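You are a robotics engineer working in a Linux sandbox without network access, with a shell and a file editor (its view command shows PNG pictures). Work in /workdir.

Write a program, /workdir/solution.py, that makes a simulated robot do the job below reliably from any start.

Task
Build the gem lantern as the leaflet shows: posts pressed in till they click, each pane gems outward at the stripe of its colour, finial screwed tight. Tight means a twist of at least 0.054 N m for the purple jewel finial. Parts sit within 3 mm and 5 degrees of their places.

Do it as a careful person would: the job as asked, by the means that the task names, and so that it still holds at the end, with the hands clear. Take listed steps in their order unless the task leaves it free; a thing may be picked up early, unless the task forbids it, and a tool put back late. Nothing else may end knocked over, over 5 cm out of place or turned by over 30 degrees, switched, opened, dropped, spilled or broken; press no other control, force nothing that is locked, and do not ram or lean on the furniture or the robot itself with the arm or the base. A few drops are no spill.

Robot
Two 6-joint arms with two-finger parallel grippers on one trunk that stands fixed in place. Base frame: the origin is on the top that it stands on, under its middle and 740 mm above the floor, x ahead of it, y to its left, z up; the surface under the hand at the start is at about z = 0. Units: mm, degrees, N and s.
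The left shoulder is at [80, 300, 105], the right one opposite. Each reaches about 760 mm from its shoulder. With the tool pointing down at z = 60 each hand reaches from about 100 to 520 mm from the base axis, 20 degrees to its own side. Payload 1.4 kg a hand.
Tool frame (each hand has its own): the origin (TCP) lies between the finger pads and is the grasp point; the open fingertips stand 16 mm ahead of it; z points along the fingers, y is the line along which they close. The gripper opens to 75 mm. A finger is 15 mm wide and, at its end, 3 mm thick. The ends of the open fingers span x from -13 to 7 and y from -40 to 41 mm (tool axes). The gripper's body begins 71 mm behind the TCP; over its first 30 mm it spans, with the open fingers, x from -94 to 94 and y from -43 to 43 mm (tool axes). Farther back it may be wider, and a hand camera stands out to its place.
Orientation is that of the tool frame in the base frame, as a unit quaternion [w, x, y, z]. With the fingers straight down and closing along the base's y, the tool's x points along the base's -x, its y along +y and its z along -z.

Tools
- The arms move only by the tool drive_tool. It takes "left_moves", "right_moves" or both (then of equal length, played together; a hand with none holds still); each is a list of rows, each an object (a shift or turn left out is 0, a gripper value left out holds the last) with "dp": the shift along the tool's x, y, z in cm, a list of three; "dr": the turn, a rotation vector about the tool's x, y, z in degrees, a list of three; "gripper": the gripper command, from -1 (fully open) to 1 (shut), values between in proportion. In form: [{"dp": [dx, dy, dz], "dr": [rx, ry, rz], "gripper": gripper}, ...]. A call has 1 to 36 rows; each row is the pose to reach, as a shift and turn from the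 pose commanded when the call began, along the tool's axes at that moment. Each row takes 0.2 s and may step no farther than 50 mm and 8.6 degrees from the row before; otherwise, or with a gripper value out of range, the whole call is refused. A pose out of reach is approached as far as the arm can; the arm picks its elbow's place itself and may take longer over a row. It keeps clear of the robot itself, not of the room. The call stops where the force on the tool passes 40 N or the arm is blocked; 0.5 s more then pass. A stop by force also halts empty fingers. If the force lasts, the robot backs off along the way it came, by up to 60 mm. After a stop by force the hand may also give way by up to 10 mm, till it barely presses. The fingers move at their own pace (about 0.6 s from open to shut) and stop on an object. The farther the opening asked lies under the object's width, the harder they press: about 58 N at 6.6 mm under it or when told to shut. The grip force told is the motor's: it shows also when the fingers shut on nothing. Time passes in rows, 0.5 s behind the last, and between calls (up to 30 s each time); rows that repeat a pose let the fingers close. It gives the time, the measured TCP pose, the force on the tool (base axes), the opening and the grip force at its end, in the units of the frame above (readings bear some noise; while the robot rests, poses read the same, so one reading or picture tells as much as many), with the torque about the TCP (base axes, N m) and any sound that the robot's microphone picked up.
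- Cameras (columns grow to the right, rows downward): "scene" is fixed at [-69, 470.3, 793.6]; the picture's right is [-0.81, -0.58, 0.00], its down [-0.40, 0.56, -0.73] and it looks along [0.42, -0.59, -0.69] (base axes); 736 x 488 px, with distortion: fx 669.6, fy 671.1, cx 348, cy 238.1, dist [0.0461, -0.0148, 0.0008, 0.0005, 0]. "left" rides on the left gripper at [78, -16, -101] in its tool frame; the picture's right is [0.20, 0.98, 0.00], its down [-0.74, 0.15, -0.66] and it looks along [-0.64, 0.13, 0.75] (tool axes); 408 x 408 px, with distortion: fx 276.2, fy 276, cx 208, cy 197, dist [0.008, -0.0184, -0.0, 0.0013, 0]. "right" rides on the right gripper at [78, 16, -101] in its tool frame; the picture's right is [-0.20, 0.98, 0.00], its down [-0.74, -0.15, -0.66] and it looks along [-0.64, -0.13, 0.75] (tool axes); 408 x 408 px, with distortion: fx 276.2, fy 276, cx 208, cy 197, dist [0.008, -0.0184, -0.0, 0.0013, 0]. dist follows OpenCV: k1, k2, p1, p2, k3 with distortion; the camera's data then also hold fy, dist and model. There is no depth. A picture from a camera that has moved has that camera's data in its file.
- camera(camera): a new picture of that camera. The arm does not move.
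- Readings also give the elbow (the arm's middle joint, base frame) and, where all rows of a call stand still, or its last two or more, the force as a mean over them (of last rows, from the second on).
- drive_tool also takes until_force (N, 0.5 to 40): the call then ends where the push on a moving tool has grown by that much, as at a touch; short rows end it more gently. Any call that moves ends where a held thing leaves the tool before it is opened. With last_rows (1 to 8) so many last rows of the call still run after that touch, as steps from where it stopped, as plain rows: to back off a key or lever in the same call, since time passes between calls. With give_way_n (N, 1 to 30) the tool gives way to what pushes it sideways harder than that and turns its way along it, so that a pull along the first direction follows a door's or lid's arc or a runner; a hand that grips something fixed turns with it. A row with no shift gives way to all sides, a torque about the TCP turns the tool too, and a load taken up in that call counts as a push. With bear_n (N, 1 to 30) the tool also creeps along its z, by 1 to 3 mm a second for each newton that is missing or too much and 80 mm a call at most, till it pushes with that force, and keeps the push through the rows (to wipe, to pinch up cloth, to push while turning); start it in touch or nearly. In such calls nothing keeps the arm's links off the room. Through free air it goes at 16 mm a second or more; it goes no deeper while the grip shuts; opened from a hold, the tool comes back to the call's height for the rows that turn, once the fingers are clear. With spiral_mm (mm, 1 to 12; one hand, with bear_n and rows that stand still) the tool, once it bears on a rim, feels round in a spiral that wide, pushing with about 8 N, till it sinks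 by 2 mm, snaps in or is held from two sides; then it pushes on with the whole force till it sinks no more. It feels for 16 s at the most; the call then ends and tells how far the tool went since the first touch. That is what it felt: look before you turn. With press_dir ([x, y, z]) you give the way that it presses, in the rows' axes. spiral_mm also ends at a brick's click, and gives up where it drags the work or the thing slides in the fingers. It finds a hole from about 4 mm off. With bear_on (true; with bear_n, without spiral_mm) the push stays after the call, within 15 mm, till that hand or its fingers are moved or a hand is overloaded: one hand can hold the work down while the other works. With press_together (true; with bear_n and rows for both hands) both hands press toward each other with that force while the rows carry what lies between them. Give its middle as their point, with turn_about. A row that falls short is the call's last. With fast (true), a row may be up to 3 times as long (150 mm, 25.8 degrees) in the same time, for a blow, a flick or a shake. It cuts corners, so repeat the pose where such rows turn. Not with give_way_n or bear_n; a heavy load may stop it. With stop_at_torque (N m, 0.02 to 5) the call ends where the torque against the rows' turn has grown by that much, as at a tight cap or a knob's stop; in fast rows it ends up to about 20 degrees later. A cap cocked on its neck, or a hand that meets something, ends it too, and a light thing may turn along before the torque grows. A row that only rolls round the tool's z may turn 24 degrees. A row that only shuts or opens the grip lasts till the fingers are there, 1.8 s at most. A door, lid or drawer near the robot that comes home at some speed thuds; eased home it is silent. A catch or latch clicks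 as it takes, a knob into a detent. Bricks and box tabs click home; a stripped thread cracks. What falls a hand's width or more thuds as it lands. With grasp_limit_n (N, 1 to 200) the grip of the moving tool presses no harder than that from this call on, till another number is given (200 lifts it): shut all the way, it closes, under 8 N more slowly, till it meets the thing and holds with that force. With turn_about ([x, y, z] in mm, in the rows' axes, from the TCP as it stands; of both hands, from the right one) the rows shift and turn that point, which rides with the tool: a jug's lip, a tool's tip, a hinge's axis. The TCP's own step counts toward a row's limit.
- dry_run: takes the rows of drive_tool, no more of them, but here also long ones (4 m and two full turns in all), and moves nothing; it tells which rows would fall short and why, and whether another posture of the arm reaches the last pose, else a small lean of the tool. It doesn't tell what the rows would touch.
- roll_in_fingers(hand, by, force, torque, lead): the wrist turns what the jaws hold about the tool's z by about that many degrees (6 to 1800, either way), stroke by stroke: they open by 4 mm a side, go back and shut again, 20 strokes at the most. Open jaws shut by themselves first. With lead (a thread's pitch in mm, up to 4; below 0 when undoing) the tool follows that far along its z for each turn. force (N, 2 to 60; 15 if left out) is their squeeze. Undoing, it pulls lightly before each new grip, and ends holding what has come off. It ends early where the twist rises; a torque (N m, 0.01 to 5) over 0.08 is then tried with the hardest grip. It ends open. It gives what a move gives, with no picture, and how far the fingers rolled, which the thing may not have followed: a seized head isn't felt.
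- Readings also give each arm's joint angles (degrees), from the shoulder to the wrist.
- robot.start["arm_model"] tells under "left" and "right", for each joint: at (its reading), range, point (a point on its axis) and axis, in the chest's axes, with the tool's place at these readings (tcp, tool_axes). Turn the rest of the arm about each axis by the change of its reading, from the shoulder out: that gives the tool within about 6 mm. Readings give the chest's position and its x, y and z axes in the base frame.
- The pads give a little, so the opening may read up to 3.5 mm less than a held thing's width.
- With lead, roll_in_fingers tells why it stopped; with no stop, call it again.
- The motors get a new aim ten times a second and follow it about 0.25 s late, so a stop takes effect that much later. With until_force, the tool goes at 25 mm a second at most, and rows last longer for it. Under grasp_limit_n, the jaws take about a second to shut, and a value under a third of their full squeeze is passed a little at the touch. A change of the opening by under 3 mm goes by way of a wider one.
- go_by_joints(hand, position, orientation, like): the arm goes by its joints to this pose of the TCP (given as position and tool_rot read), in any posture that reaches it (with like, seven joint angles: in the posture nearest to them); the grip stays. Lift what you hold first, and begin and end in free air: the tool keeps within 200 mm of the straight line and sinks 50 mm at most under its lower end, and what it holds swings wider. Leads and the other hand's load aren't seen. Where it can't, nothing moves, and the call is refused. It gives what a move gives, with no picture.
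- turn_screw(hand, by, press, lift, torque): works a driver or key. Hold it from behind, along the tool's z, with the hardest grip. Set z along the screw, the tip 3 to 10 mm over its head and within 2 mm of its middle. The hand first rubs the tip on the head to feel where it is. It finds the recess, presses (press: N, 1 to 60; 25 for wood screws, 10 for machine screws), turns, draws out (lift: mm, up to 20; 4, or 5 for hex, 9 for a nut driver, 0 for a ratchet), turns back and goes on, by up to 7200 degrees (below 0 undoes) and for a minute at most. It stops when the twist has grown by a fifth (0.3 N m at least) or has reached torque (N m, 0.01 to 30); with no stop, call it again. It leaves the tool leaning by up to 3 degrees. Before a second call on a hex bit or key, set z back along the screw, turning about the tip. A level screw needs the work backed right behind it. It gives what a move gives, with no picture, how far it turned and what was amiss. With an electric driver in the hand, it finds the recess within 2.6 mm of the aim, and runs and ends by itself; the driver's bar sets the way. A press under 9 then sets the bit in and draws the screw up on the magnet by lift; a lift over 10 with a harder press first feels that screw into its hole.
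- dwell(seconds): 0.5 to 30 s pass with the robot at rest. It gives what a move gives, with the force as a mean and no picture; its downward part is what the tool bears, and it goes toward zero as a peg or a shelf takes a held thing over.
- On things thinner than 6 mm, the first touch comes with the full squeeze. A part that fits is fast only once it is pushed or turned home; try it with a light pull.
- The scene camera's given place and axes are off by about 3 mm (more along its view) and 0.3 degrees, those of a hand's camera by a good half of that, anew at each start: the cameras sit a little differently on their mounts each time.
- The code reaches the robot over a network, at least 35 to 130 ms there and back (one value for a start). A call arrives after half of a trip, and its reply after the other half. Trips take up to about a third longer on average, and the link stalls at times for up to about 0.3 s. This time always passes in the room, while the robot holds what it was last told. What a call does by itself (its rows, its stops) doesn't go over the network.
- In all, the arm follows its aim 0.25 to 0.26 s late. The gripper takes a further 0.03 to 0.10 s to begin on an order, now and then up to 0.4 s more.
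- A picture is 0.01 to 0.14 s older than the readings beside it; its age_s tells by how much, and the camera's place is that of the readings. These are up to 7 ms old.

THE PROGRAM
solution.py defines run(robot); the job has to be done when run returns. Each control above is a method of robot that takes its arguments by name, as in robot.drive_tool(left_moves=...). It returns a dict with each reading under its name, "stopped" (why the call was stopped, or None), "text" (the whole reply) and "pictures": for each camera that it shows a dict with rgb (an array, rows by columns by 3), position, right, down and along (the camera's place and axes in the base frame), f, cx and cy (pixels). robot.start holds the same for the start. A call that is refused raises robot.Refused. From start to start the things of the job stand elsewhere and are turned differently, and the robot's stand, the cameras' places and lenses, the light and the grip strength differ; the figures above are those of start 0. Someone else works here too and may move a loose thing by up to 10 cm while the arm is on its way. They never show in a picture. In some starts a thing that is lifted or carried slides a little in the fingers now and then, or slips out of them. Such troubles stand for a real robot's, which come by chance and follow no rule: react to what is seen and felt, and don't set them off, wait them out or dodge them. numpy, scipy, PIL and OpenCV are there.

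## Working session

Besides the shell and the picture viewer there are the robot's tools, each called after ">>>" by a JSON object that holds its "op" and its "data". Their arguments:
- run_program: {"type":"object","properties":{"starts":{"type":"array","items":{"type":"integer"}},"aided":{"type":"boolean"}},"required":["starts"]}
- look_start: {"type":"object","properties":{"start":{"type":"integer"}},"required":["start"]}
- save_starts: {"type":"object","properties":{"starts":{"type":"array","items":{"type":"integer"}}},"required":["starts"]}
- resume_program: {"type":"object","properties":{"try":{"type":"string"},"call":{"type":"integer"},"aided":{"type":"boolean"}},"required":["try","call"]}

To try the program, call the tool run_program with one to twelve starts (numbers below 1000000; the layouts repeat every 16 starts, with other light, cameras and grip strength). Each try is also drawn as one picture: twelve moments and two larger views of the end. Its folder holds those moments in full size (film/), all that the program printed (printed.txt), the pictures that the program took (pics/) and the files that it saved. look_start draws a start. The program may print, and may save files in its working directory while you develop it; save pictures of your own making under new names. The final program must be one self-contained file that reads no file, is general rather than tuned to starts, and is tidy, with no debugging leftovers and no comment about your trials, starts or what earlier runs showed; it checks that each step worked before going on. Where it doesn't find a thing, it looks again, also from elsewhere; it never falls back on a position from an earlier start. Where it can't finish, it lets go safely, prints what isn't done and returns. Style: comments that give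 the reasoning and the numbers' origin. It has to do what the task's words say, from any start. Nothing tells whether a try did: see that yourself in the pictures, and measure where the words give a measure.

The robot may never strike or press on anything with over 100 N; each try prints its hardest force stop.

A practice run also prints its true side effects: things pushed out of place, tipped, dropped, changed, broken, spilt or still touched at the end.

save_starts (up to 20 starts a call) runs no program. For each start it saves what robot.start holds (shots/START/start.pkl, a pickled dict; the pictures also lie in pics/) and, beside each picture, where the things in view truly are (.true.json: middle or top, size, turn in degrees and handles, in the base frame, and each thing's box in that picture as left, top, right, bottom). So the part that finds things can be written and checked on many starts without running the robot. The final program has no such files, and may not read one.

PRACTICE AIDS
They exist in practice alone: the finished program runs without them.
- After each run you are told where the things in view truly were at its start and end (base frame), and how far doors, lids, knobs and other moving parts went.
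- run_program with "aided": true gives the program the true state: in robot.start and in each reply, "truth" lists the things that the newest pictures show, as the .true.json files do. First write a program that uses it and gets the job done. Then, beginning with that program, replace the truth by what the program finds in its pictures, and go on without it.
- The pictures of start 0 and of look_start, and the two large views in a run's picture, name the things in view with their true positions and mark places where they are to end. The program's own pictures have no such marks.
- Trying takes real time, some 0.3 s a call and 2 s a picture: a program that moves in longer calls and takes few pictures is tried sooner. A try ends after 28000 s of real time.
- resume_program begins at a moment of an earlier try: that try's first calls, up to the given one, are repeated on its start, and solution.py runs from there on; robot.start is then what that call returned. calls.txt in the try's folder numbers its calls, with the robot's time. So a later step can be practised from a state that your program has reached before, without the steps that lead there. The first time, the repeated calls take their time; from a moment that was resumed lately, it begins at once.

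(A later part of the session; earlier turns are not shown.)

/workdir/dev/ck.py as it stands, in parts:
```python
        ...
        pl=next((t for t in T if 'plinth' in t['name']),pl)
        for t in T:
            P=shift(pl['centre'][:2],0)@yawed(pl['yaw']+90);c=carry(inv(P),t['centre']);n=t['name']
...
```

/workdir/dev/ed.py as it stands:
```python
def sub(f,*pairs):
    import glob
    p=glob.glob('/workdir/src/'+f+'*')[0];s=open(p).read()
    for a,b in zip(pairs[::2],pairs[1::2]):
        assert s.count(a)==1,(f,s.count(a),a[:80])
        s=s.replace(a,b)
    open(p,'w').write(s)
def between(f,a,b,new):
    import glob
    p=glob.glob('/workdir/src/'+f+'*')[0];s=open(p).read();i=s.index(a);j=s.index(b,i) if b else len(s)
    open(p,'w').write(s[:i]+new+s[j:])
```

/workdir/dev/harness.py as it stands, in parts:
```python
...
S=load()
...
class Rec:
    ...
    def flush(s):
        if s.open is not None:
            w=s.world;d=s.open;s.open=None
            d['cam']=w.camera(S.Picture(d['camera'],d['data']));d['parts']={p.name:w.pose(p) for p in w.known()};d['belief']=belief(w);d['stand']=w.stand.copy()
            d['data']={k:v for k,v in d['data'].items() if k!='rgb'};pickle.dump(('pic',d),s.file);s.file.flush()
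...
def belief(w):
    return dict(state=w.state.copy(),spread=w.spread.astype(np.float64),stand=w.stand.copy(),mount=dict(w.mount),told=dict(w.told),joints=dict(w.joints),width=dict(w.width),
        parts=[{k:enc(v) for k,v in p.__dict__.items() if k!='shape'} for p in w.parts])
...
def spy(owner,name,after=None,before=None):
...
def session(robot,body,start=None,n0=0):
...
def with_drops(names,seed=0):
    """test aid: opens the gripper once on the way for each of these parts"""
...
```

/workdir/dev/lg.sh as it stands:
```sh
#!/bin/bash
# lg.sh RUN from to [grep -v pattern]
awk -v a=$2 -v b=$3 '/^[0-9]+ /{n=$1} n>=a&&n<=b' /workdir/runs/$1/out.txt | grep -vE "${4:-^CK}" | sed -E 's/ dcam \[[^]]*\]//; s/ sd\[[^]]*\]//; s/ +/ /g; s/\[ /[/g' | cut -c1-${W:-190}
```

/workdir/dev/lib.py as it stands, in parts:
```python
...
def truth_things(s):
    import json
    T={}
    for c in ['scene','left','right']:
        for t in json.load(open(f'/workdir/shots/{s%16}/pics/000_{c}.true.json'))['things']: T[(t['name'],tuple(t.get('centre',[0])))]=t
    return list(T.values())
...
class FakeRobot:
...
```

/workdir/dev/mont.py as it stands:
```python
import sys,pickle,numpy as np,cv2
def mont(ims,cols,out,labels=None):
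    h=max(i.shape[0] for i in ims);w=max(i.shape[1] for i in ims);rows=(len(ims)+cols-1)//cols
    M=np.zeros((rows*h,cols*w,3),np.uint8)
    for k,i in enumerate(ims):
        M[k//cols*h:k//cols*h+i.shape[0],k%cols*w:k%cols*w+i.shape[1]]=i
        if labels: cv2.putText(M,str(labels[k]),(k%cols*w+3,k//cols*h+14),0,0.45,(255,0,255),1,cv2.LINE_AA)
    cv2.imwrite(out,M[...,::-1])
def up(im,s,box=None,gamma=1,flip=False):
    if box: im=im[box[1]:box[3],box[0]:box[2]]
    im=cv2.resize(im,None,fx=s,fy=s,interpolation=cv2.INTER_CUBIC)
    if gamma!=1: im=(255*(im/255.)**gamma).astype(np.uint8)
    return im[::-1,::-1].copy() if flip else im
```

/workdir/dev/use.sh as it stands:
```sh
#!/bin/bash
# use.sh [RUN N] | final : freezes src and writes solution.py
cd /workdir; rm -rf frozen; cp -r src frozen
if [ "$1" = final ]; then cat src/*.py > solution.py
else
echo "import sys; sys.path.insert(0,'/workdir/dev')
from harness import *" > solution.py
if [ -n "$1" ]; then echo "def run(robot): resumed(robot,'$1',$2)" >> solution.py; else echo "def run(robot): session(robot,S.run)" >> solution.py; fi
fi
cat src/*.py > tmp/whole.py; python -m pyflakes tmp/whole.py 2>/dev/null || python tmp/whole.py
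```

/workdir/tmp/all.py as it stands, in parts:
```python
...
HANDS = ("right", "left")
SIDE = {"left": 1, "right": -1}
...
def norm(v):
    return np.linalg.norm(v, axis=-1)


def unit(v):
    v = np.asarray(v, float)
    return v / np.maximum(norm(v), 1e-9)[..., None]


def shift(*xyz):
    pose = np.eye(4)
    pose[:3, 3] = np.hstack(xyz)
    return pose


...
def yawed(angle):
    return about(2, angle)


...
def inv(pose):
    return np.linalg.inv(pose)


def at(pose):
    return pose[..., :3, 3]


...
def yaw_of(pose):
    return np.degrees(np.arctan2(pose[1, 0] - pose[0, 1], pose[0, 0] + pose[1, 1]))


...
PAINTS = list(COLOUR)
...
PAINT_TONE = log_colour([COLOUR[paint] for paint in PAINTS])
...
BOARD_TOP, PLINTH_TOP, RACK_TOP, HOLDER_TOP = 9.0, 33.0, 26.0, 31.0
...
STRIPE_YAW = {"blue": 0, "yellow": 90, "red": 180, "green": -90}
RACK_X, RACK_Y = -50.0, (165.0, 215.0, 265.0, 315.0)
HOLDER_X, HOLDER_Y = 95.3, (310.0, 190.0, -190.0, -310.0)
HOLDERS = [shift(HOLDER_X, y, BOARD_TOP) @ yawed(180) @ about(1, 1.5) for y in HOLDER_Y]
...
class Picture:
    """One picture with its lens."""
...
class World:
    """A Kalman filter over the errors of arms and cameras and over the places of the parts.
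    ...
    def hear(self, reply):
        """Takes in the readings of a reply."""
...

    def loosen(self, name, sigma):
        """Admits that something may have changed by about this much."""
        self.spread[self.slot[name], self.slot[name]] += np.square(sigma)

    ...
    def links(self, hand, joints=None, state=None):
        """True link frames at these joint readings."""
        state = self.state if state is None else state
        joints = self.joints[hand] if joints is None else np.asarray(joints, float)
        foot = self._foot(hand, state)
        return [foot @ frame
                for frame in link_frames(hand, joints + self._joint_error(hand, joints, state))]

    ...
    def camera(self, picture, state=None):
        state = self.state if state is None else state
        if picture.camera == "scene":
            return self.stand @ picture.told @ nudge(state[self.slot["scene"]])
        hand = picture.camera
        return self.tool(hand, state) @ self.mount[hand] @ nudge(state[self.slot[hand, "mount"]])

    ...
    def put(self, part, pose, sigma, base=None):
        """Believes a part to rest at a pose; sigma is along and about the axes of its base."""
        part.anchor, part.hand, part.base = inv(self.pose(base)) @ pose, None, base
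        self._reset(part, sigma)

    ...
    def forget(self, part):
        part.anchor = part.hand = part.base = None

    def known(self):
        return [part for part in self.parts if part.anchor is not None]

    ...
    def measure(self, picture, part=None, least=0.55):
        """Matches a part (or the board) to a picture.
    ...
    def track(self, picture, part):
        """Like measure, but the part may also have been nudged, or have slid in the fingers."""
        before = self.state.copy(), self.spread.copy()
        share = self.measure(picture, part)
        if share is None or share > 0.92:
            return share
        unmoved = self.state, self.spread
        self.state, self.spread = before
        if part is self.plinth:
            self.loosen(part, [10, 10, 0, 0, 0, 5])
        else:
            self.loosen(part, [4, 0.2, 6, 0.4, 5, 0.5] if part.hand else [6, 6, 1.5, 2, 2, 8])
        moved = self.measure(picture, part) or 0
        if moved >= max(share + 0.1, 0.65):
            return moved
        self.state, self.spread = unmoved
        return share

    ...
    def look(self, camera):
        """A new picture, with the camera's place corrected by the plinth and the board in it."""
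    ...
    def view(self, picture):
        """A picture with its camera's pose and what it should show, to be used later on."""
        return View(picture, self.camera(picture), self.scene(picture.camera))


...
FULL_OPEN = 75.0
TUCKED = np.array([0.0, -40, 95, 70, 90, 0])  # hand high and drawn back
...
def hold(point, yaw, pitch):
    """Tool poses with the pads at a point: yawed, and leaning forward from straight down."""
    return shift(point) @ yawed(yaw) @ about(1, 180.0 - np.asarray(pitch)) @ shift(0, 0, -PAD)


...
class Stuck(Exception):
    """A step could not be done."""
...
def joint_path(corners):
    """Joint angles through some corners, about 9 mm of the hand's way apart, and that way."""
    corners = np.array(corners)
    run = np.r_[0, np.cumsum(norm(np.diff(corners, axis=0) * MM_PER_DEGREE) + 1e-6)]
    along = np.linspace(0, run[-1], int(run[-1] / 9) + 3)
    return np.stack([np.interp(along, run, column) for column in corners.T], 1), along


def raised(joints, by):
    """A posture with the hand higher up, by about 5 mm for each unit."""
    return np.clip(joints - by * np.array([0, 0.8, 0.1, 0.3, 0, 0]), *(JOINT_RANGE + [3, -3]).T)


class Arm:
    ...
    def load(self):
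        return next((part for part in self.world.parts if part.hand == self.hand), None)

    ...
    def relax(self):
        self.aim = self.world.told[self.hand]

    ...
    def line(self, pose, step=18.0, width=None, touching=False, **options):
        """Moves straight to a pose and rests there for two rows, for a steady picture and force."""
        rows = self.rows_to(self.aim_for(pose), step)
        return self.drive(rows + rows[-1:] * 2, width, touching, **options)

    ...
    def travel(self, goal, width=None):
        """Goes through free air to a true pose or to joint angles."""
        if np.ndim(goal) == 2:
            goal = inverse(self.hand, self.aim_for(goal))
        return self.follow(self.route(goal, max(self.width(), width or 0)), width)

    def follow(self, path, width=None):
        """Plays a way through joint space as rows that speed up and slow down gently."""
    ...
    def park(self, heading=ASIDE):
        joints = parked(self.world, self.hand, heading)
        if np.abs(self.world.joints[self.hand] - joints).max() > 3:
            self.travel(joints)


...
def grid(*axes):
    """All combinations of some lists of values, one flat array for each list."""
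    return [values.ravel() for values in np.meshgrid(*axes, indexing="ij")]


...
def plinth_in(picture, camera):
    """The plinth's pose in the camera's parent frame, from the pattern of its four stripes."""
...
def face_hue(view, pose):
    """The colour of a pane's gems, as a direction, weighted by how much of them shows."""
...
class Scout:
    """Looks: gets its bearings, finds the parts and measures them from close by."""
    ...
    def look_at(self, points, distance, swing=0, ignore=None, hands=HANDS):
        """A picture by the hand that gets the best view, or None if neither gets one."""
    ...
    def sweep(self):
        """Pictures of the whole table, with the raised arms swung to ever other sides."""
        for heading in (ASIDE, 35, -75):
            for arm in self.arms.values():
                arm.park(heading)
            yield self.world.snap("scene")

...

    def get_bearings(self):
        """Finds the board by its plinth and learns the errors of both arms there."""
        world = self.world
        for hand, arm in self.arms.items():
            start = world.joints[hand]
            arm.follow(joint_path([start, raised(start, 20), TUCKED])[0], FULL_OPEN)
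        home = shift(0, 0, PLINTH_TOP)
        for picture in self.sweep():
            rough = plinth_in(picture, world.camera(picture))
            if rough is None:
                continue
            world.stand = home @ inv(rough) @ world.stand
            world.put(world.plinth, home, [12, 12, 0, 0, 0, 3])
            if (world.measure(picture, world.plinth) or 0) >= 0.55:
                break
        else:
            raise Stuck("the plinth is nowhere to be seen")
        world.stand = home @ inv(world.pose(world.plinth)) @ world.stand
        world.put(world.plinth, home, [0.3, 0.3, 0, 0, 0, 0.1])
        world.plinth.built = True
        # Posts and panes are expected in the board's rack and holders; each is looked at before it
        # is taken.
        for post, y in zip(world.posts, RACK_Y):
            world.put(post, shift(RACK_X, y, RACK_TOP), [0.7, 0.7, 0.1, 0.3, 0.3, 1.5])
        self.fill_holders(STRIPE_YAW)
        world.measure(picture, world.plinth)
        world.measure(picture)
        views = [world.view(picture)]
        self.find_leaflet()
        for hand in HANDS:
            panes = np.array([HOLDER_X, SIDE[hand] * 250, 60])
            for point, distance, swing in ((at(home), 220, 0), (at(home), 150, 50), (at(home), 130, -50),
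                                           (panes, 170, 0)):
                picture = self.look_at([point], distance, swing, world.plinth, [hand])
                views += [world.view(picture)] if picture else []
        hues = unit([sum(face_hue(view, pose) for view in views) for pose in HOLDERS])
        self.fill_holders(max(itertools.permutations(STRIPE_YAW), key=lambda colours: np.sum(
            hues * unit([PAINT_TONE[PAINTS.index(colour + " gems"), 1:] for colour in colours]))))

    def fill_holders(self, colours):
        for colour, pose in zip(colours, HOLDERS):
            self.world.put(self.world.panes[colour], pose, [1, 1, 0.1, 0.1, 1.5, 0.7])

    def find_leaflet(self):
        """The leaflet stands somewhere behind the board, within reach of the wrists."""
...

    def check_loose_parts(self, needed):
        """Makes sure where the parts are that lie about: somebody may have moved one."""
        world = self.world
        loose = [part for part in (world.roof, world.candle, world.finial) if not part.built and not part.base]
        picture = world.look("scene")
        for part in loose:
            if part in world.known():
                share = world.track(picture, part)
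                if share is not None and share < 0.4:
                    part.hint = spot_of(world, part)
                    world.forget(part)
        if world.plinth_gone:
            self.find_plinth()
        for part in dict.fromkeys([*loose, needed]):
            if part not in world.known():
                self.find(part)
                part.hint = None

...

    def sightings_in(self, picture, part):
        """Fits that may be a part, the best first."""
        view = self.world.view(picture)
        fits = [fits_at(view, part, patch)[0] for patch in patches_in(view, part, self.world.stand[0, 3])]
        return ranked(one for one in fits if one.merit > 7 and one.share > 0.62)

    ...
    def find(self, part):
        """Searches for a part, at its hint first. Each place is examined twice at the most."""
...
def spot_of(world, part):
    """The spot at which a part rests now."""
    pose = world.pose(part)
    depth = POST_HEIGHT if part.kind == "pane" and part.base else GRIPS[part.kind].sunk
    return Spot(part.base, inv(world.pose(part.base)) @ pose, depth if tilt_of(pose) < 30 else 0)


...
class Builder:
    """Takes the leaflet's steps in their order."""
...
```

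```bash
cd /workdir/dev && sed -i "s/        for t in T:/        for t in T if pl else []:/" ck.py && python ck.py '024*' | tail -5; cat > e42.py <<'E'
from ed import *
between('75','    def get_bearings(self):','    def fill_holders','''    def get_bearings(self):
        """Finds the board and what stands on it, and learns the errors of both arms there."""
        world = self.world
        found = self.find_board(Picture("scene", world.robot.start["pictures"]["scene"]))
        for hand, arm in self.arms.items():
            start = world.joints[hand]
            arm.follow(joint_path([start, raised(start, 20), TUCKED])[0], FULL_OPEN)
        if not found and not any(map(self.find_board, self.sweep())):
            raise Stuck("the plinth is nowhere to be seen on its board")
        self.check_plinth()
        world.plinth.built = True
        self.find_leaflet()
        views = [view for hand in HANDS for view in self.calibrate(hand)]
        hues = unit([sum(face_hue(view, pose) for view in views) for pose in HOLDERS])
        self.fill_holders(max(itertools.permutations(STRIPE_YAW), key=lambda colours: np.sum(
            hues * unit([PAINT_TONE[PAINTS.index(colour + " gems"), 1:] for colour in colours]))))

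    def find_board(self, picture):
        """Tells whether a picture shows the plinth on its board, and sets the frame by them."""
        world = self.world
        for part in world.known():
            world.forget(part)
        rough = plinth_in(picture, world.camera(picture))
        if rough is None:
            return False
        home, before = shift(0, 0, PLINTH_TOP), world.belief()
        world.stand = home @ inv(rough) @ world.stand
        world.put(world.plinth, home, [12, 12, 0, 0, 0, 3])
        world.measure(picture, world.plinth)
        world.stand = home @ inv(world.pose(world.plinth)) @ world.stand
        world.put(world.plinth, home, [0.3, 0.3, 0, 0, 0, 0.1])
        # Posts and panes are expected in the board's rack and holders; each is looked at before it
        # is taken.
        for post, y in zip(world.posts, RACK_Y):
            world.put(post, shift(RACK_X, y, RACK_TOP), [0.7, 0.7, 0.1, 0.3, 0.3, 1.5])
        self.fill_holders(STRIPE_YAW)
        if all((world.measure(picture, part) or 0) > 0.65 for part in (world.plinth, None)):
            return True
        world.return_to(before)
        return False

    def calibrate(self, hand):
        """Views of the plinth from several sides, and of the panes, teach the world an arm's errors.

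        If the plinth was moved meanwhile, they have taught it wrong ones.
        """
        world = self.world
        panes = np.array([HOLDER_X, SIDE[hand] * 250, 60])
        for _ in range(3):
            before, middle, views = world.belief(), at(world.pose(world.plinth)), []
            for point, distance, swing in ((middle, 220, 0), (middle, 150, 50), (middle, 130, -50),
                                           (panes, 170, 0)):
                picture = self.look_at([point], distance, swing, world.plinth, [hand])
                views += [world.view(picture)] if picture else []
            self.arms[hand].park()
            views.append(world.view(world.look("scene")))
            if not world.plinth_gone and norm(at(world.pose(world.plinth)) - middle) < 3:
                return views
            world.return_to(before)
            self.check_plinth()
        raise Stuck(f"the {hand} hand's pictures don't agree with the scene's")

''')
between('75','    def check_loose_parts','    def sightings_in','''    def check_plinth(self):
        """Makes sure where the plinth is; whatever stands on it goes along. Returns the picture."""
        world = self.world
        picture = world.look("scene")
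        if not world.plinth_gone:
            return picture
        last = world.pose(world.plinth)
        for picture in self.sweep():
            before, tries = world.belief(), []
            for x, y, yaw in zip(*grid(range(-100, 101, 25), range(-100, 101, 25), (0, -25, 25))):
                if np.hypot(x, y) < 115:
                    world.put(world.plinth, shift(x, y, 0) @ last @ yawed(yaw), [10, 10, 1, 1, 1, 10])
                    tries.append((world.measure(picture, world.plinth) or 0, world.pose(world.plinth)))
                    world.return_to(before)
            share, pose = max(tries, key=lambda one: one[0])
            if share > 0.75:
                world.put(world.plinth, pose, [1.5, 1.5, 1, 1, 1, 1])
                return world.look("scene")
        raise Stuck("the plinth is nowhere to be seen")

    def check_loose_parts(self, needed):
        """Makes sure where the parts are that lie about: somebody may have moved one."""
        world = self.world
        picture = self.check_plinth()
        loose = [part for part in (world.roof, world.candle, world.finial)
                 if not part.built and not part.base]
        for part in loose:
            if part in world.known():
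                share = world.track(picture, part)
                if share is not None and share < 0.4:
                    part.hint = spot_of(world, part)
                    world.forget(part)
        for part in dict.fromkeys([*loose, needed]):
            if part not in world.known():
                self.find(part)
                part.hint = None

''')
sub('40','''    def loosen(self, name, sigma):''','''    def belief(self):
        """A copy of the estimates, to return to after trying a guess."""
        return self.state.copy(), self.spread.copy(), self.stand, self.plinth.anchor

    def return_to(self, belief):
        self.state, self.spread = belief[0].copy(), belief[1].copy()
        self.stand, self.plinth.anchor = belief[2:]

    def loosen(self, name, sigma):''',
'''        before = self.state.copy(), self.spread.copy()
''','''        before = self.belief()
''','''        unmoved = self.state, self.spread
        self.state, self.spread = before
''','''        unmoved = self.belief()
        self.return_to(before)
''','''        self.state, self.spread = unmoved
''','''        self.return_to(unmoved)
''')
E
python e42.py; ls ../shots | tr '\n' ' '; cat > t32.py <<'E'
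from lib import *
import os
for s in sorted(map(int,os.listdir('/workdir/shots'))):
    w=World(FakeRobot(pickle.load(open(f'/workdir/shots/{s}/start.pkl','rb'))));sh=[]
    m=w.measure
    def m2(*a,**k): r=m(*a,**k);sh.append(r and round(r,2));return r
    w.measure=m2
    ok=Scout(w,None).find_board(Picture('scene',w.robot.start['pictures']['scene']))
    O=[t for t in truth_things(s) if 'project board' in t['name']][0]['centre']
    print(s,ok,sh,at(inv(w.stand))[:2]-[O[0]-35,O[1]],round(yaw_of(w.stand),2))
E
python t32.py
```

```text
024_start53 11 worst shift (1.4, 'purple jewel finial') yaw 1.0 tilt 1
024_start54 11 worst shift (1.2, 'yellow gem pane') yaw 1.0 tilt 0
024_start58 11 worst shift (1.6, 'green gem pane') yaw 1.0 tilt 1
024_start59 11 worst shift (1.0, 'red gem pane') yaw 2.0 tilt 1
024_start61 11 worst shift (1.6, 'blue gem pane') yaw 1.0 tilt 1
0 1 10 11 12 13 14 15 2 3 4 5 6 7 8 9 0 True [0.99, 0.99, 0.9] [-3.68 -5.2 ] 0.22
1 True [0.99, 0.99, 0.91] [2.55 2.02] -0.23
2 True [1.0, 1.0, 0.92] [1.39 3.96] 0.19
3 True [0.99, 0.97, 0.89] [2.85 4.75] 0.14
4 False [] [-10.  55.] 0.0
5 True [0.97, 0.95, 0.87] [-0.22  1.37] 0.16
6 True [0.98, 0.96, 0.92] [-1.44  2.28] -0.09
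7 True [0.99, 0.99, 0.87] [ 1.11 -6.08] -0.02
8 True [0.96, 0.96, 0.92] [-3.85  2.73] -0.15
9 True [1.0, 1.0, 0.93] [ 2.71 -5.88] -0.16
10 True [0.99, 0.97, 0.91] [ 3.02 -1.4 ] 0.35
11 False [] [-10. 355.] 0.0
12 True [0.97, 0.97, 0.9] [-0.5   3.04] 0.01
13 True [0.96, 0.96, 0.91] [-3.08  6.29] -0.5
14 True [0.96, 0.95, 0.94] [ 5.29 -2.98] 0.05
15 True [0.99, 0.98, 0.92] [ 1.31 -0.56] -0.07
```

```bash
cd /workdir/dev && cat >> harness.py <<'E'
def with_shove(rec,when,way,off=4):
    """test aid: the left hand pushes the plinth away behind the program's back"""
    B1=S.Builder(rec);w1=B1.world;q0=dict(w1.joints);B1.scout.get_bearings()
    def sync(src,dst):
        dst.world.hear(src.world.reply)
        for a in dst.arms.values(): a.relax()
    def shove():
        a=B1.arms['left'];back=w1.joints['left'].copy();d=S.unit(np.r_[way,0]);n=np.cross(S.UP,d)
        p0=-d*84+n*off+[0,0,26];p1=p0+d*(14+S.norm(way));to=p0-S.at(w1.links('left')[0]);yaw=np.degrees(np.arctan2(to[1],to[0]))
        P=lambda p:S.hold(p,yaw,12)
        a.travel(P(p0+[0,0,45]),10);a.line(P(p0),10);a.line(P(p1),5,touching=True);a.relax();a.line(P(p1-8*d+[0,0,60]),10)
        w1.forget(w1.plinth);a.travel(back,75);print('! TESTSHOVE',when,way)
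    if when=='early': shove()
    for h,a in B1.arms.items(): a.travel(S.TUCKED);a.follow(S.joint_path([w1.joints[h],S.raised(q0[h],20),q0[h]])[0],75)
    rec.flush();B2=S.Builder(rec);todo=[1]
    def once(*a,**k):
        if todo: todo.pop();sync(B2,B1);shove();sync(B1,B2)
    spy(S.Scout,'find_board',lambda r,s,p:sync(B1,B2) if B2.world.reply is rec.start else 0)
    if when=='calibrate': spy(S.Scout,'calibrate',before=once)
    if when=='carry': spy(S.Transfer,'hover',before=once)
    S.Builder=lambda robot:B2;S.run(rec)
E
./use.sh; cat > ../solution.py <<'E'
import sys; sys.path.insert(0,'/workdir/dev')
from harness import *
def run(robot):
    s=int(os.getcwd().split('start')[-1]) if 'start' in os.getcwd() else 0
    when,way={69:('early',(50,0)),76:('calibrate',(35,0)),77:('carry',(0,-55))}.get(s,('none',0))
    if when!='none': return session(robot,lambda rec:with_shove(rec,when,way))
    with_drops({64:['candle','roof','finial'],68:['candle','post 2','finial'],70:['roof','finial','post 3']}[s]);session(robot,S.run)
E
```

```text
(no output)
```

>>> {"op": "run_program", "data": {"starts": [69,76,77,64,68,70], "aided": true}}

```text
start 69: the program ran to its end; ended at 1140 s after 557 calls; force stops 0; side effects: none; picture: runs/025_start69/film.png
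truly, at the start (base frame, mm): battery candle middle [300.0, -109.0, 38.0], turned 178.0 degrees; blue gem pane middle [403.0, 355.0, 58.0], turned -90.0 degrees; yellow gem pane middle [403.0, 235.0, 58.0], turned -90.0 degrees; green gem pane middle [403.0, -145.0, 58.0], turned -90.0 degrees; red gem pane middle [403.0, -265.0, 58.0], turned -90.0 degrees; black lantern roof middle [277.0, -227.0, 40.0], turned 93.0 degrees; grooved corner post middle [260.0, 360.0, 70.0], turned -90.0 degrees; grooved corner post middle [260.0, 310.0, 70.0], turned -90.0 degrees; grooved corner post middle [260.0, 260.0, 70.0], turned -90.0 degrees; grooved corner post middle [260.0, 210.0, 70.0], turned -90.0 degrees; purple jewel finial middle [314.0, -338.0, 25.0], turned -116.0 degrees; lantern project board middle [345.0, 45.0, 16.0], turned -90.0 degrees; black lantern plinth middle [310.0, 45.0, 21.0], turned -90.0 degrees; white washing basket middle [415.0, 590.0, 30.0], turned -90.0 degrees; pink t-shirt middle [314.0, 585.0, 36.0], its own corners (two of the hem, then the upper outer ends) [[307.0, 649.0, 5.0], [294.0, 617.0, 6.0], [333.0, 507.0, 5.0], [282.0, 663.0, 6.0]], the middle of its top edge [346.0, 644.0, 37.0], 20% lying open; gem lantern leaflet middle [614.0, 45.0, 133.0], turned -86.0 degrees
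truly, at the end (base frame, mm): green gem pane middle [360.0, 1.0, 82.0], turned 0.0 degrees; red gem pane middle [314.0, 48.0, 82.0], turned -90.0 degrees; black lantern roof middle [359.0, 47.0, 156.0], turned 179.0 degrees; grooved corner post middle [315.0, 92.0, 77.0], turned -90.0 degrees; grooved corner post middle [314.0, 2.0, 77.0], turned 180.0 degrees; grooved corner post middle [404.0, 2.0, 77.0], turned -91.0 degrees; purple jewel finial middle [359.0, 47.0, 195.0], turned -67.0 degrees; pink t-shirt middle [314.0, 585.0, 36.0], its own corners (two of the hem, then the upper outer ends) [[307.0, 649.0, 5.0], [294.0, 617.0, 6.0], [333.0, 507.0, 5.0], [282.0, 663.0, 6.0]], the middle of its top edge [346.0, 644.0, 37.0], 20% lying open; white washing basket middle [415.0, 590.0, 30.0], turned -90.0 degrees
396 Lost the roof; looking for it
556 The finial bears a twist of 0.20 N m
557 Done: the lantern is built
calls 557 real 1003 cpu 51

start 76: the program ran to its end; ended at 974 s after 483 calls; force stops 0; side effects: none; picture: runs/025_start76/film.png
truly, at the start (base frame, mm): battery candle middle [227.0, 153.0, 38.0], turned -175.0 degrees; blue gem pane middle [403.0, 355.0, 58.0], turned -90.0 degrees; yellow gem pane middle [403.0, 235.0, 58.0], turned -90.0 degrees; green gem pane middle [403.0, -145.0, 58.0], turned -90.0 degrees; red gem pane middle [403.0, -265.0, 58.0], turned -90.0 degrees; black lantern roof middle [260.0, -177.0, 40.0], turned -79.0 degrees; grooved corner post middle [260.0, 360.0, 70.0], turned -90.0 degrees; grooved corner post middle [260.0, 310.0, 70.0], turned -90.0 degrees; grooved corner post middle [260.0, 260.0, 70.0], turned -90.0 degrees; grooved corner post middle [260.0, 210.0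, 70.0], turned -90.0 degrees; purple jewel finial middle [310.0, -366.0, 16.0], turned -127.0 degrees; lantern project board middle [345.0, 45.0, 16.0], turned -90.0 degrees; black lantern plinth middle [310.0, 45.0, 21.0], turned -90.0 degrees; white washing basket middle [415.0, 590.0, 30.0], turned -90.0 degrees; pink t-shirt middle [314.0, 585.0, 36.0], its own corners (two of the hem, then the upper outer ends) [[307.0, 649.0, 5.0], [294.0, 617.0, 6.0], [333.0, 507.0, 5.0], [282.0, 663.0, 6.0]], the middle of its top edge [346.0, 644.0, 37.0], 20% lying open; yellow t-shirt middle [558.0, 585.0, 36.0], its own corners (two of the hem, then the upper outer ends) [[551.0, 649.0, 5.0], [538.0, 617.0, 6.0], [577.0, 507.0, 5.0], [526.0, 663.0, 6.0]], the middle of its top edge [590.0, 644.0, 37.0], 20% lying open
truly, at the end (base frame, mm): green gem pane middle [341.0, 1.0, 82.0], turned -1.0 degrees; red gem pane middle [297.0, 47.0, 82.0], turned -91.0 degrees; black lantern roof middle [342.0, 47.0, 156.0], turned -1.0 degrees; grooved corner post middle [298.0, 92.0, 77.0], turned -91.0 degrees; grooved corner post middle [297.0, 2.0, 77.0], turned 179.0 degrees; grooved corner post middle [387.0, 1.0, 77.0], turned -90.0 degrees; purple jewel finial middle [342.0, 47.0, 195.0], turned 22.0 degrees; pink t-shirt middle [314.0, 585.0, 36.0], its own corners (two of the hem, then the upper outer ends) [[307.0, 649.0, 5.0], [294.0, 617.0, 6.0], [333.0, 507.0, 5.0], [282.0, 663.0, 6.0]], the middle of its top edge [346.0, 644.0, 37.0], 20% lying open; white washing basket middle [415.0, 590.0, 30.0], turned -90.0 degrees
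482 The finial bears a twist of 0.23 N m
483 Done: the lantern is built
calls 483 real 809 cpu 36

start 77: the program ran to its end; ended at 1109 s after 547 calls; force stops 0; side effects: none; picture: runs/025_start77/film.png
truly, at the start (base frame, mm): battery candle middle [234.0, -187.0, 38.0], turned 142.0 degrees; blue gem pane middle [403.0, 255.0, 58.0], turned -90.0 degrees; yellow gem pane middle [403.0, 135.0, 58.0], turned -90.0 degrees; green gem pane middle [403.0, -245.0, 58.0], turned -90.0 degrees; red gem pane middle [403.0, -365.0, 58.0], turned -90.0 degrees; black lantern roof middle [239.0, -346.0, 40.0], turned 17.0 degrees; grooved corner post middle [260.0, 260.0, 70.0], turned -90.0 degrees; grooved corner post middle [260.0, 210.0, 70.0], turned -90.0 degrees; grooved corner post middle [260.0, 160.0, 70.0], turned -90.0 degrees; grooved corner post middle [260.0, 110.0, 70.0], turned -90.0 degrees; purple jewel finial middle [303.0, -501.0, 16.0], turned 171.0 degrees; white washing basket middle [415.0, 490.0, 30.0], turned -90.0 degrees; pink t-shirt middle [314.0, 485.0, 36.0], its own corners (two of the hem, then the upper outer ends) [[307.0, 549.0, 5.0], [294.0, 517.0, 6.0], [333.0, 407.0, 5.0], [282.0, 563.0, 6.0]], the middle of its top edge [346.0, 544.0, 37.0], 20% lying open; yellow t-shirt middle [558.0, 485.0, 36.0], its own corners (two of the hem, then the upper outer ends) [[551.0, 549.0, 5.0], [538.0, 517.0, 6.0], [577.0, 407.0, 5.0], [526.0, 563.0, 6.0]], the middle of its top edge [590.0, 544.0, 37.0], 20% lying open; black lantern plinth middle [310.0, -55.0, 21.0], turned -90.0 degrees; lantern project board middle [345.0, -55.0, 16.0], turned -90.0 degrees
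truly, at the end (base frame, mm): blue gem pane middle [357.0, -106.0, 82.0], turned 88.0 degrees; green gem pane middle [309.0, -150.0, 82.0], turned -2.0 degrees; red gem pane middle [265.0, -103.0, 82.0], turned -93.0 degrees; black lantern roof middle [311.0, -105.0, 156.0], turned 87.0 degrees; grooved corner post middle [268.0, -58.0, 77.0], turned 177.0 degrees; grooved corner post middle [264.0, -148.0, 77.0], turned -92.0 degrees; grooved corner post middle [354.0, -151.0, 77.0], turned -2.0 degrees; purple jewel finial middle [311.0, -105.0, 195.0], turned -160.0 degrees; pink t-shirt middle [314.0, 485.0, 36.0], its own corners (two of the hem, then the upper outer ends) [[307.0, 549.0, 5.0], [294.0, 517.0, 6.0], [333.0, 407.0, 5.0], [282.0, 563.0, 6.0]], the middle of its top edge [346.0, 544.0, 37.0], 20% lying open; white washing basket middle [415.0, 490.0, 30.0], turned -90.0 degrees; black lantern plinth middle [311.0, -104.0, 21.0], turned -92.0 degrees
120 The plinth is not where it was
546 The finial bears a twist of 0.17 N m
547 Done: the lantern is built
calls 547 real 917 cpu 55

start 64: the program ran to its end; ended at 1323 s after 634 calls; force stops 0; side effects: none; picture: runs/025_start64/film.png
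truly, at the start (base frame, mm): battery candle middle [415.0, -174.0, 38.0], turned 106.0 degrees; blue gem pane middle [403.0, 105.0, 58.0], turned -90.0 degrees; yellow gem pane middle [403.0, -15.0, 58.0], turned -90.0 degrees; green gem pane middle [403.0, -395.0, 58.0], turned -90.0 degrees; red gem pane middle [403.0, -515.0, 58.0], turned -90.0 degrees; black lantern roof middle [219.0, -448.0, 40.0], turned -41.0 degrees; grooved corner post middle [260.0, 110.0, 70.0], turned -90.0 degrees; grooved corner post middle [260.0, 60.0, 70.0], turned -90.0 degrees; grooved corner post middle [260.0, 10.0, 70.0], turned -90.0 degrees; grooved corner post middle [260.0, -40.0, 70.0], turned -90.0 degrees; purple jewel finial middle [236.0, -593.0, 25.0], turned 171.0 degrees; white washing basket middle [415.0, 340.0, 30.0], turned -90.0 degrees; pink t-shirt middle [314.0, 335.0, 36.0], its own corners (two of the hem, then the upper outer ends) [[307.0, 399.0, 5.0], [294.0, 367.0, 6.0], [333.0, 257.0, 5.0], [282.0, 413.0, 6.0]], the middle of its top edge [346.0, 394.0, 37.0], 20% lying open; black lantern plinth middle [310.0, -205.0, 21.0], turned -90.0 degrees; lantern project board middle [345.0, -205.0, 16.0], turned -90.0 degrees; yellow t-shirt middle [558.0, 335.0, 36.0], its own corners (two of the hem, then the upper outer ends) [[551.0, 399.0, 5.0], [538.0, 367.0, 6.0], [577.0, 257.0, 5.0], [526.0, 413.0, 6.0]], the middle of its top edge [590.0, 394.0, 37.0], 20% lying open
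truly, at the end (base frame, mm): battery candle middle [309.0, -205.0, 54.0], turned -69.0 degrees; blue gem pane middle [356.0, -206.0, 82.0], turned 89.0 degrees; yellow gem pane middle [310.0, -160.0, 82.0], turned 179.0 degrees; green gem pane middle [308.0, -252.0, 82.0], turned -1.0 degrees; red gem pane middle [264.0, -205.0, 82.0], turned -91.0 degrees; black lantern roof middle [306.0, -431.0, 35.0], turned -23.0 degrees; grooved corner post middle [265.0, -160.0, 77.0], turned -1.0 degrees; grooved corner post middle [355.0, -161.0, 77.0], turned -1.0 degrees; grooved corner post middle [264.0, -250.0, 77.0], turned 179.0 degrees; grooved corner post middle [354.0, -251.0, 77.0], turned -180.0 degrees; purple jewel finial middle [236.0, -593.0, 25.0], turned 171.0 degrees; pink t-shirt middle [314.0, 335.0, 36.0], its own corners (two of the hem, then the upper outer ends) [[307.0, 399.0, 5.0], [294.0, 367.0, 6.0], [333.0, 257.0, 5.0], [282.0, 413.0, 6.0]], the middle of its top edge [346.0, 394.0, 37.0], 20% lying open; black lantern plinth middle [309.0, -205.0, 21.0], turned -91.0 degrees; white washing basket middle [415.0, 340.0, 30.0], turned -90.0 degrees; lantern project board middle [345.0, -205.0, 16.0], turned -90.0 degrees; yellow t-shirt middle [558.0, 335.0, 36.0], its own corners (two of the hem, then the upper outer ends) [[551.0, 399.0, 5.0], [538.0, 367.0, 6.0], [577.0, 257.0, 5.0], [526.0, 413.0, 6.0]], the middle of its top edge [590.0, 394.0, 37.0], 20% lying open
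78 Lost the candle; looking for it
359 Lost the roof; looking for it
428 The roof is nowhere to be seen
496 The roof is nowhere to be seen
564 The roof is nowhere to be seen
633 The roof is nowhere to be seen
633 Gave up: the roof is nowhere to be seen
634 Not done: roof, finial
calls 634 real 962 cpu 86

start 68: the program ran to its end; ended at 1519 s after 752 calls; force stops 0; side effects: none; picture: runs/025_start68/film.png
truly, at the start (base frame, mm): battery candle middle [334.0, -20.0, 38.0], turned -102.0 degrees; blue gem pane middle [403.0, 405.0, 58.0], turned -90.0 degrees; yellow gem pane middle [403.0, 285.0, 58.0], turned -90.0 degrees; green gem pane middle [403.0, -95.0, 58.0], turned -90.0 degrees; red gem pane middle [403.0, -215.0, 58.0], turned -90.0 degrees; black lantern roof middle [285.0, -150.0, 40.0], turned -90.0 degrees; grooved corner post middle [260.0, 410.0, 70.0], turned -90.0 degrees; grooved corner post middle [260.0, 360.0, 70.0], turned -90.0 degrees; grooved corner post middle [260.0, 310.0, 70.0], turned -90.0 degrees; grooved corner post middle [260.0, 260.0, 70.0], turned -90.0 degrees; purple jewel finial middle [230.0, -269.0, 25.0], turned 161.0 degrees; black lantern plinth middle [310.0, 95.0, 21.0], turned -90.0 degrees; lantern project board middle [345.0, 95.0, 16.0], turned -90.0 degrees; gem lantern leaflet middle [633.0, 200.0, 133.0], turned -97.0 degrees; white washing basket middle [415.0, 640.0, 30.0], turned -90.0 degrees; yellow t-shirt middle [558.0, 635.0, 36.0], its own corners (two of the hem, then the upper outer ends) [[551.0, 699.0, 5.0], [538.0, 667.0, 6.0], [577.0, 557.0, 5.0], [526.0, 713.0, 6.0]], the middle of its top edge [590.0, 694.0, 37.0], 20% lying open
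truly, at the end (base frame, mm): yellow gem pane middle [309.0, 141.0, 82.0], turned 180.0 degrees; red gem pane middle [263.0, 96.0, 82.0], turned -91.0 degrees; black lantern roof middle [308.0, 95.0, 156.0], turned 0.0 degrees; grooved corner post middle [264.0, 140.0, 77.0], turned -89.0 degrees; grooved corner post middle [354.0, 140.0, 77.0], turned -91.0 degrees; grooved corner post middle [263.0, 50.0, 77.0], turned -179.0 degrees; pink t-shirt middle [314.0, 635.0, 36.0], its own corners (two of the hem, then the upper outer ends) [[307.0, 699.0, 5.0], [294.0, 667.0, 6.0], [333.0, 557.0, 5.0], [282.0, 713.0, 6.0]], the middle of its top edge [346.0, 694.0, 37.0], 20% lying open; black lantern plinth middle [308.0, 95.0, 21.0], turned -90.0 degrees; lantern project board middle [345.0, 95.0, 16.0], turned -90.0 degrees; white washing basket middle [415.0, 640.0, 30.0], turned -90.0 degrees
63 Lost the candle; looking for it
199 Lost the post 2; looking for it
434 Lost the finial; looking for it
463 Lost the finial; looking for it
535 The finial is nowhere to be seen
607 The finial is nowhere to be seen
679 The finial is nowhere to be seen
751 The finial is nowhere to be seen
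751 Gave up: the finial is nowhere to be seen
752 Not done: finial
calls 752 real 1078 cpu 81

start 70: the program ran to its end; ended at 278 s after 143 calls; force stops 0; side effects: none; picture: runs/025_start70/film.png
truly, at the start (base frame, mm): battery candle middle [406.0, -172.0, 38.0], turned 97.0 degrees; blue gem pane middle [353.0, 455.0, 58.0], turned -90.0 degrees; yellow gem pane middle [353.0, 335.0, 58.0], turned -90.0 degrees; green gem pane middle [353.0, -45.0, 58.0], turned -90.0 degrees; red gem pane middle [353.0, -165.0, 58.0], turned -90.0 degrees; black lantern roof middle [243.0, -51.0, 40.0], turned -107.0 degrees; grooved corner post middle [210.0, 460.0, 70.0], turned -90.0 degrees; grooved corner post middle [210.0, 410.0, 70.0], turned -90.0 degrees; grooved corner post middle [210.0, 360.0, 70.0], turned -90.0 degrees; grooved corner post middle [210.0, 310.0, 70.0], turned -90.0 degrees; purple jewel finial middle [243.0, -247.0, 25.0], turned -46.0 degrees; pink t-shirt middle [264.0, 685.0, 36.0], its own corners (two of the hem, then the upper outer ends) [[257.0, 749.0, 5.0], [244.0, 717.0, 6.0], [283.0, 607.0, 5.0], [232.0, 763.0, 6.0]], the middle of its top edge [296.0, 744.0, 37.0], 20% lying open; white washing basket middle [365.0, 690.0, 30.0], turned -90.0 degrees; yellow t-shirt middle [508.0, 685.0, 36.0], its own corners (two of the hem, then the upper outer ends) [[501.0, 749.0, 5.0], [488.0, 717.0, 6.0], [527.0, 607.0, 5.0], [476.0, 763.0, 6.0]], the middle of its top edge [540.0, 744.0, 37.0], 20% lying open; black lantern plinth middle [260.0, 145.0, 21.0], turned -90.0 degrees; lantern project board middle [295.0, 145.0, 16.0], turned -90.0 degrees
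truly, at the end (base frame, mm): battery candle middle [260.0, 145.0, 54.0], turned -27.0 degrees; blue gem pane middle [353.0, 455.0, 58.0], turned -90.0 degrees; yellow gem pane middle [353.0, 335.0, 58.0], turned -90.0 degrees; green gem pane middle [353.0, -45.0, 58.0], turned -90.0 degrees; red gem pane middle [353.0, -165.0, 58.0], turned -90.0 degrees; black lantern roof middle [243.0, -51.0, 40.0], turned -107.0 degrees; grooved corner post middle [210.0, 460.0, 70.0], turned -90.0 degrees; grooved corner post middle [209.0, 409.0, 70.0], turned -90.0 degrees; grooved corner post middle [140.0, 367.0, 14.0], turned 146.0 degrees; grooved corner post middle [305.0, 100.0, 77.0], turned -91.0 degrees; purple jewel finial middle [243.0, -247.0, 25.0], turned -46.0 degrees; black lantern plinth middle [260.0, 145.0, 21.0], turned -90.0 degrees; lantern project board middle [295.0, 145.0, 16.0], turned -90.0 degrees
104 Lost the post 2; looking for it
123 Lost the post 2; looking for it
139 Neither hand can take the post 2 to its place
140 Neither hand can take the post 2 to its place
141 Neither hand can take the post 2 to its place
142 Neither hand can take the post 2 to its place
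142 Gave up: neither hand can take the post 2 to its place
143 Not done: post 2, post 3, post 4, blue pane, yellow pane, red pane, green pane, roof, finial
calls 143 real 260 cpu 25
```

```bash
cd /workdir/dev && W=210 ./lg.sh 025_start70 98 139 'board|plinth|fits|^CK|PIC|travel>follow.*w 7[45]' | cut -c1-210; echo; W=200 ./lg.sh 025_start69 391 396 'board|plinth'
```

```text
98 L pick>settle>line 3 t184 [209.6 360.5 120.4] F [-0.6 0.5 0.3] tz -0.03 w 34.3 g0 
99 L pick>settle>line 3 t185 [207.8 360.4 119.7] F [1. 0.2 1.1] tz 0.04 w 34.3 g0 
100 L pick>grip 6 grasp_limit_n=200 t187 [208.5 360.6 119.7] F [-0.6 -0.3 0. ] tz 0.01 w 17.1 g60 
101 L lift>bring 10 t189 [209.8 360.5 148.5] F [-0.6 -0.2 -1. ] tz -0.02 w 17.1 g60 
102 L seat_post>hover>travel>follow 31 t193 [248.1 304. 323.3] F [-0.7 -0.1 -0.2] tz 0.01 w 0.0 g44 STOP stopped in row 13 (left hand): the held thing left the tool; the commanded pose is now the measured one h
103 L back_off>grip 3 t194 [248. 303.8 323.3] F [0.2 -0.4 0.3] tz 0.01 w 33.9 g0 
104 L back_off>line 3 t195 [248. 303.8 323.2] F [0.4 -0.8 0.2] tz -0.02 w 33.9 g0 
! Lost the post 2; looking for it
 roof 0.91 [-17.1 -196.2 9.4] r[0.2 0.4 -16.8] 
 roof 0.91 [-17.5 -196.5 10.1] r[0.6 0.2 -16.9] 
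 finial 0.84 [-15.9 -392.3 9.8] r[-1.4 0.1 20.1] 
 finial 0.82 [-15.8 -392.4 9.7] r[-1.8 0.4 17.3] 
106 L check_loose_parts>find>confirm>close_ups>look_at>park>travel>follow 10 t198 [223.1 394.5 323.3] F [0.2 -0.7 0.6] tz 0.00 w 33.9 g0 
 post 2 0.41 [-49.7 215.1 26. ] r[-0.1 0.1 -0. ] 
 post 2 0.78 [-50.6 248. 26.2] r[0.3 7.4 0.7] 
 post 2 0.83 [-50. 248.1 25.9] r[0.4 10.5 -3.8] 
 post 2 0.89 [-50.2 260.8 27.5] r[-0.3 8.1 -0.4] 
PLAN post 2 [('left', 0.9, 15)]
112 L pick>travel>follow 16 t216 [211.6 406.4 155.8] F [0.2 0. 0.7] tz 0.00 w 33.9 g0 
 post 2 0.44 [-50. 248.1 25.9] r[0.4 10.5 -3.8] 
 post 2 0.92 [-47.1 254.4 28.4] r[-1.5 5.6 -0. ] 
114 L pick>line 4 t218 [208.6 404.9 156.5] F [0.6 0.8 1.1] tz -0.05 w 33.9 g0 
115 L pick>line 8 until_force=12 t220 [209.6 405. 123. ] F [0.1 0.1 1. ] tz 0.00 w 33.9 g0 
 post 2 0.75 [-48.3 256.4 28.1] r[-0.9 4.6 -0. ] 
 post 2 0.99 [-50.2 265.3 26.5] r[0. 0.3 0.1] 
117 L pick>settle>line 4 t222 [209.8 410.2 120.4] F [0.3 0.3 0.7] tz -0.05 w 33.9 g0 
118 L pick>settle>line 3 t223 [208.3 408.3 120.3] F [1. 0.7 0.9] tz 0.01 w 33.9 g0 
119 L pick>grip 6 grasp_limit_n=200 t225 [208.5 407.8 120.2] F [0.7 0.9 0.5] tz -0.02 w 17.5 g60 
120 L lift>bring 10 t228 [208.3 407.2 146.6] F [-0.6 0. -1.2] tz -0.01 w 17.4 g60 
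121 L put_back>set_down 13 until_force=8 t230 [208.7 407. 120. ] F [-1.1 -0.2 1. ] tz 0.01 w 17.4 g60 STOP stopped in row 10 (left hand): the force on the tool changed by as much as was asked; the commanded pos
122 L back_off>grip 3 t232 [207.7 407.3 120.1] F [0.5 0.1 0.8] tz 0.03 w 34.4 g0 
123 L back_off>line 8 t234 [209. 407.6 153.5] F [-0.8 -0.3 -1.2] tz -0.02 w 34.4 g0 
! Lost the post 2; looking for it
 roof 0.94 [-17.2 -196.2 9.5] r[0.2 0.4 -16.8] 
 finial 0.84 [-15.9 -392.3 9.8] r[-1.5 0.1 19.9] 
 finial 0.84 [-15.7 -392.5 9.7] r[-1.9 0.5 17.8] 
125 L check_loose_parts>find>confirm>close_ups>look_at>park>travel>follow 16 t238 [223. 394.9 324.5] F [0.2 -0.7 -1.5] tz 0.02 w 34.4 g0 
EXAMINED post 2 True [-64.2 34.1 45.3] r[-0.1 -7.7 17. ] [-57.2 50.6 18.8] r[0.5 -57.3 -92. ]
PLAN post 2 []
! Neither hand can take the post 2 to its place

391 R pick>settle>line 3 t724 [274.2 -222.8 67.6] F [-0.3 -0.4 0.1] tz -0.06 w 46.5 g0 
392 R pick>grip 6 grasp_limit_n=200 t726 [273.8 -222.6 67.6] F [-0.1 -0.2 -0.1] tz -0.07 w 27.4 g55 
393 R lift>bring 10 t729 [273.1 -221.8 93.6] F [0.6 -0.2 -1.7] tz 0.02 w 27.4 g54 
 TRUE black lantern roof [-34. -272. 66.] 93.0 0
394 R hover>travel>follow 18 t732 [345.4 -79. 245.9] F [0.8 0.7 2.1] tz -0.02 w 0.1 g42 STOP stopped in row 11 (right hand): the held thing left the tool; the commanded pose is now the measured one he
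 TRUE black lantern roof [21. -187. 40.] 124.0 0
395 R back_off>grip 3 t733 [344.6 -78.9 246.3] F [0.1 0.1 0. ] tz -0.05 w 45.8 g0 
396 R back_off>line 3 t734 [344.7 -78.9 246.3] F [-0.1 -0.2 -0.5] tz 0.01 w 45.8 g0 
! Lost the roof; looking for it
```

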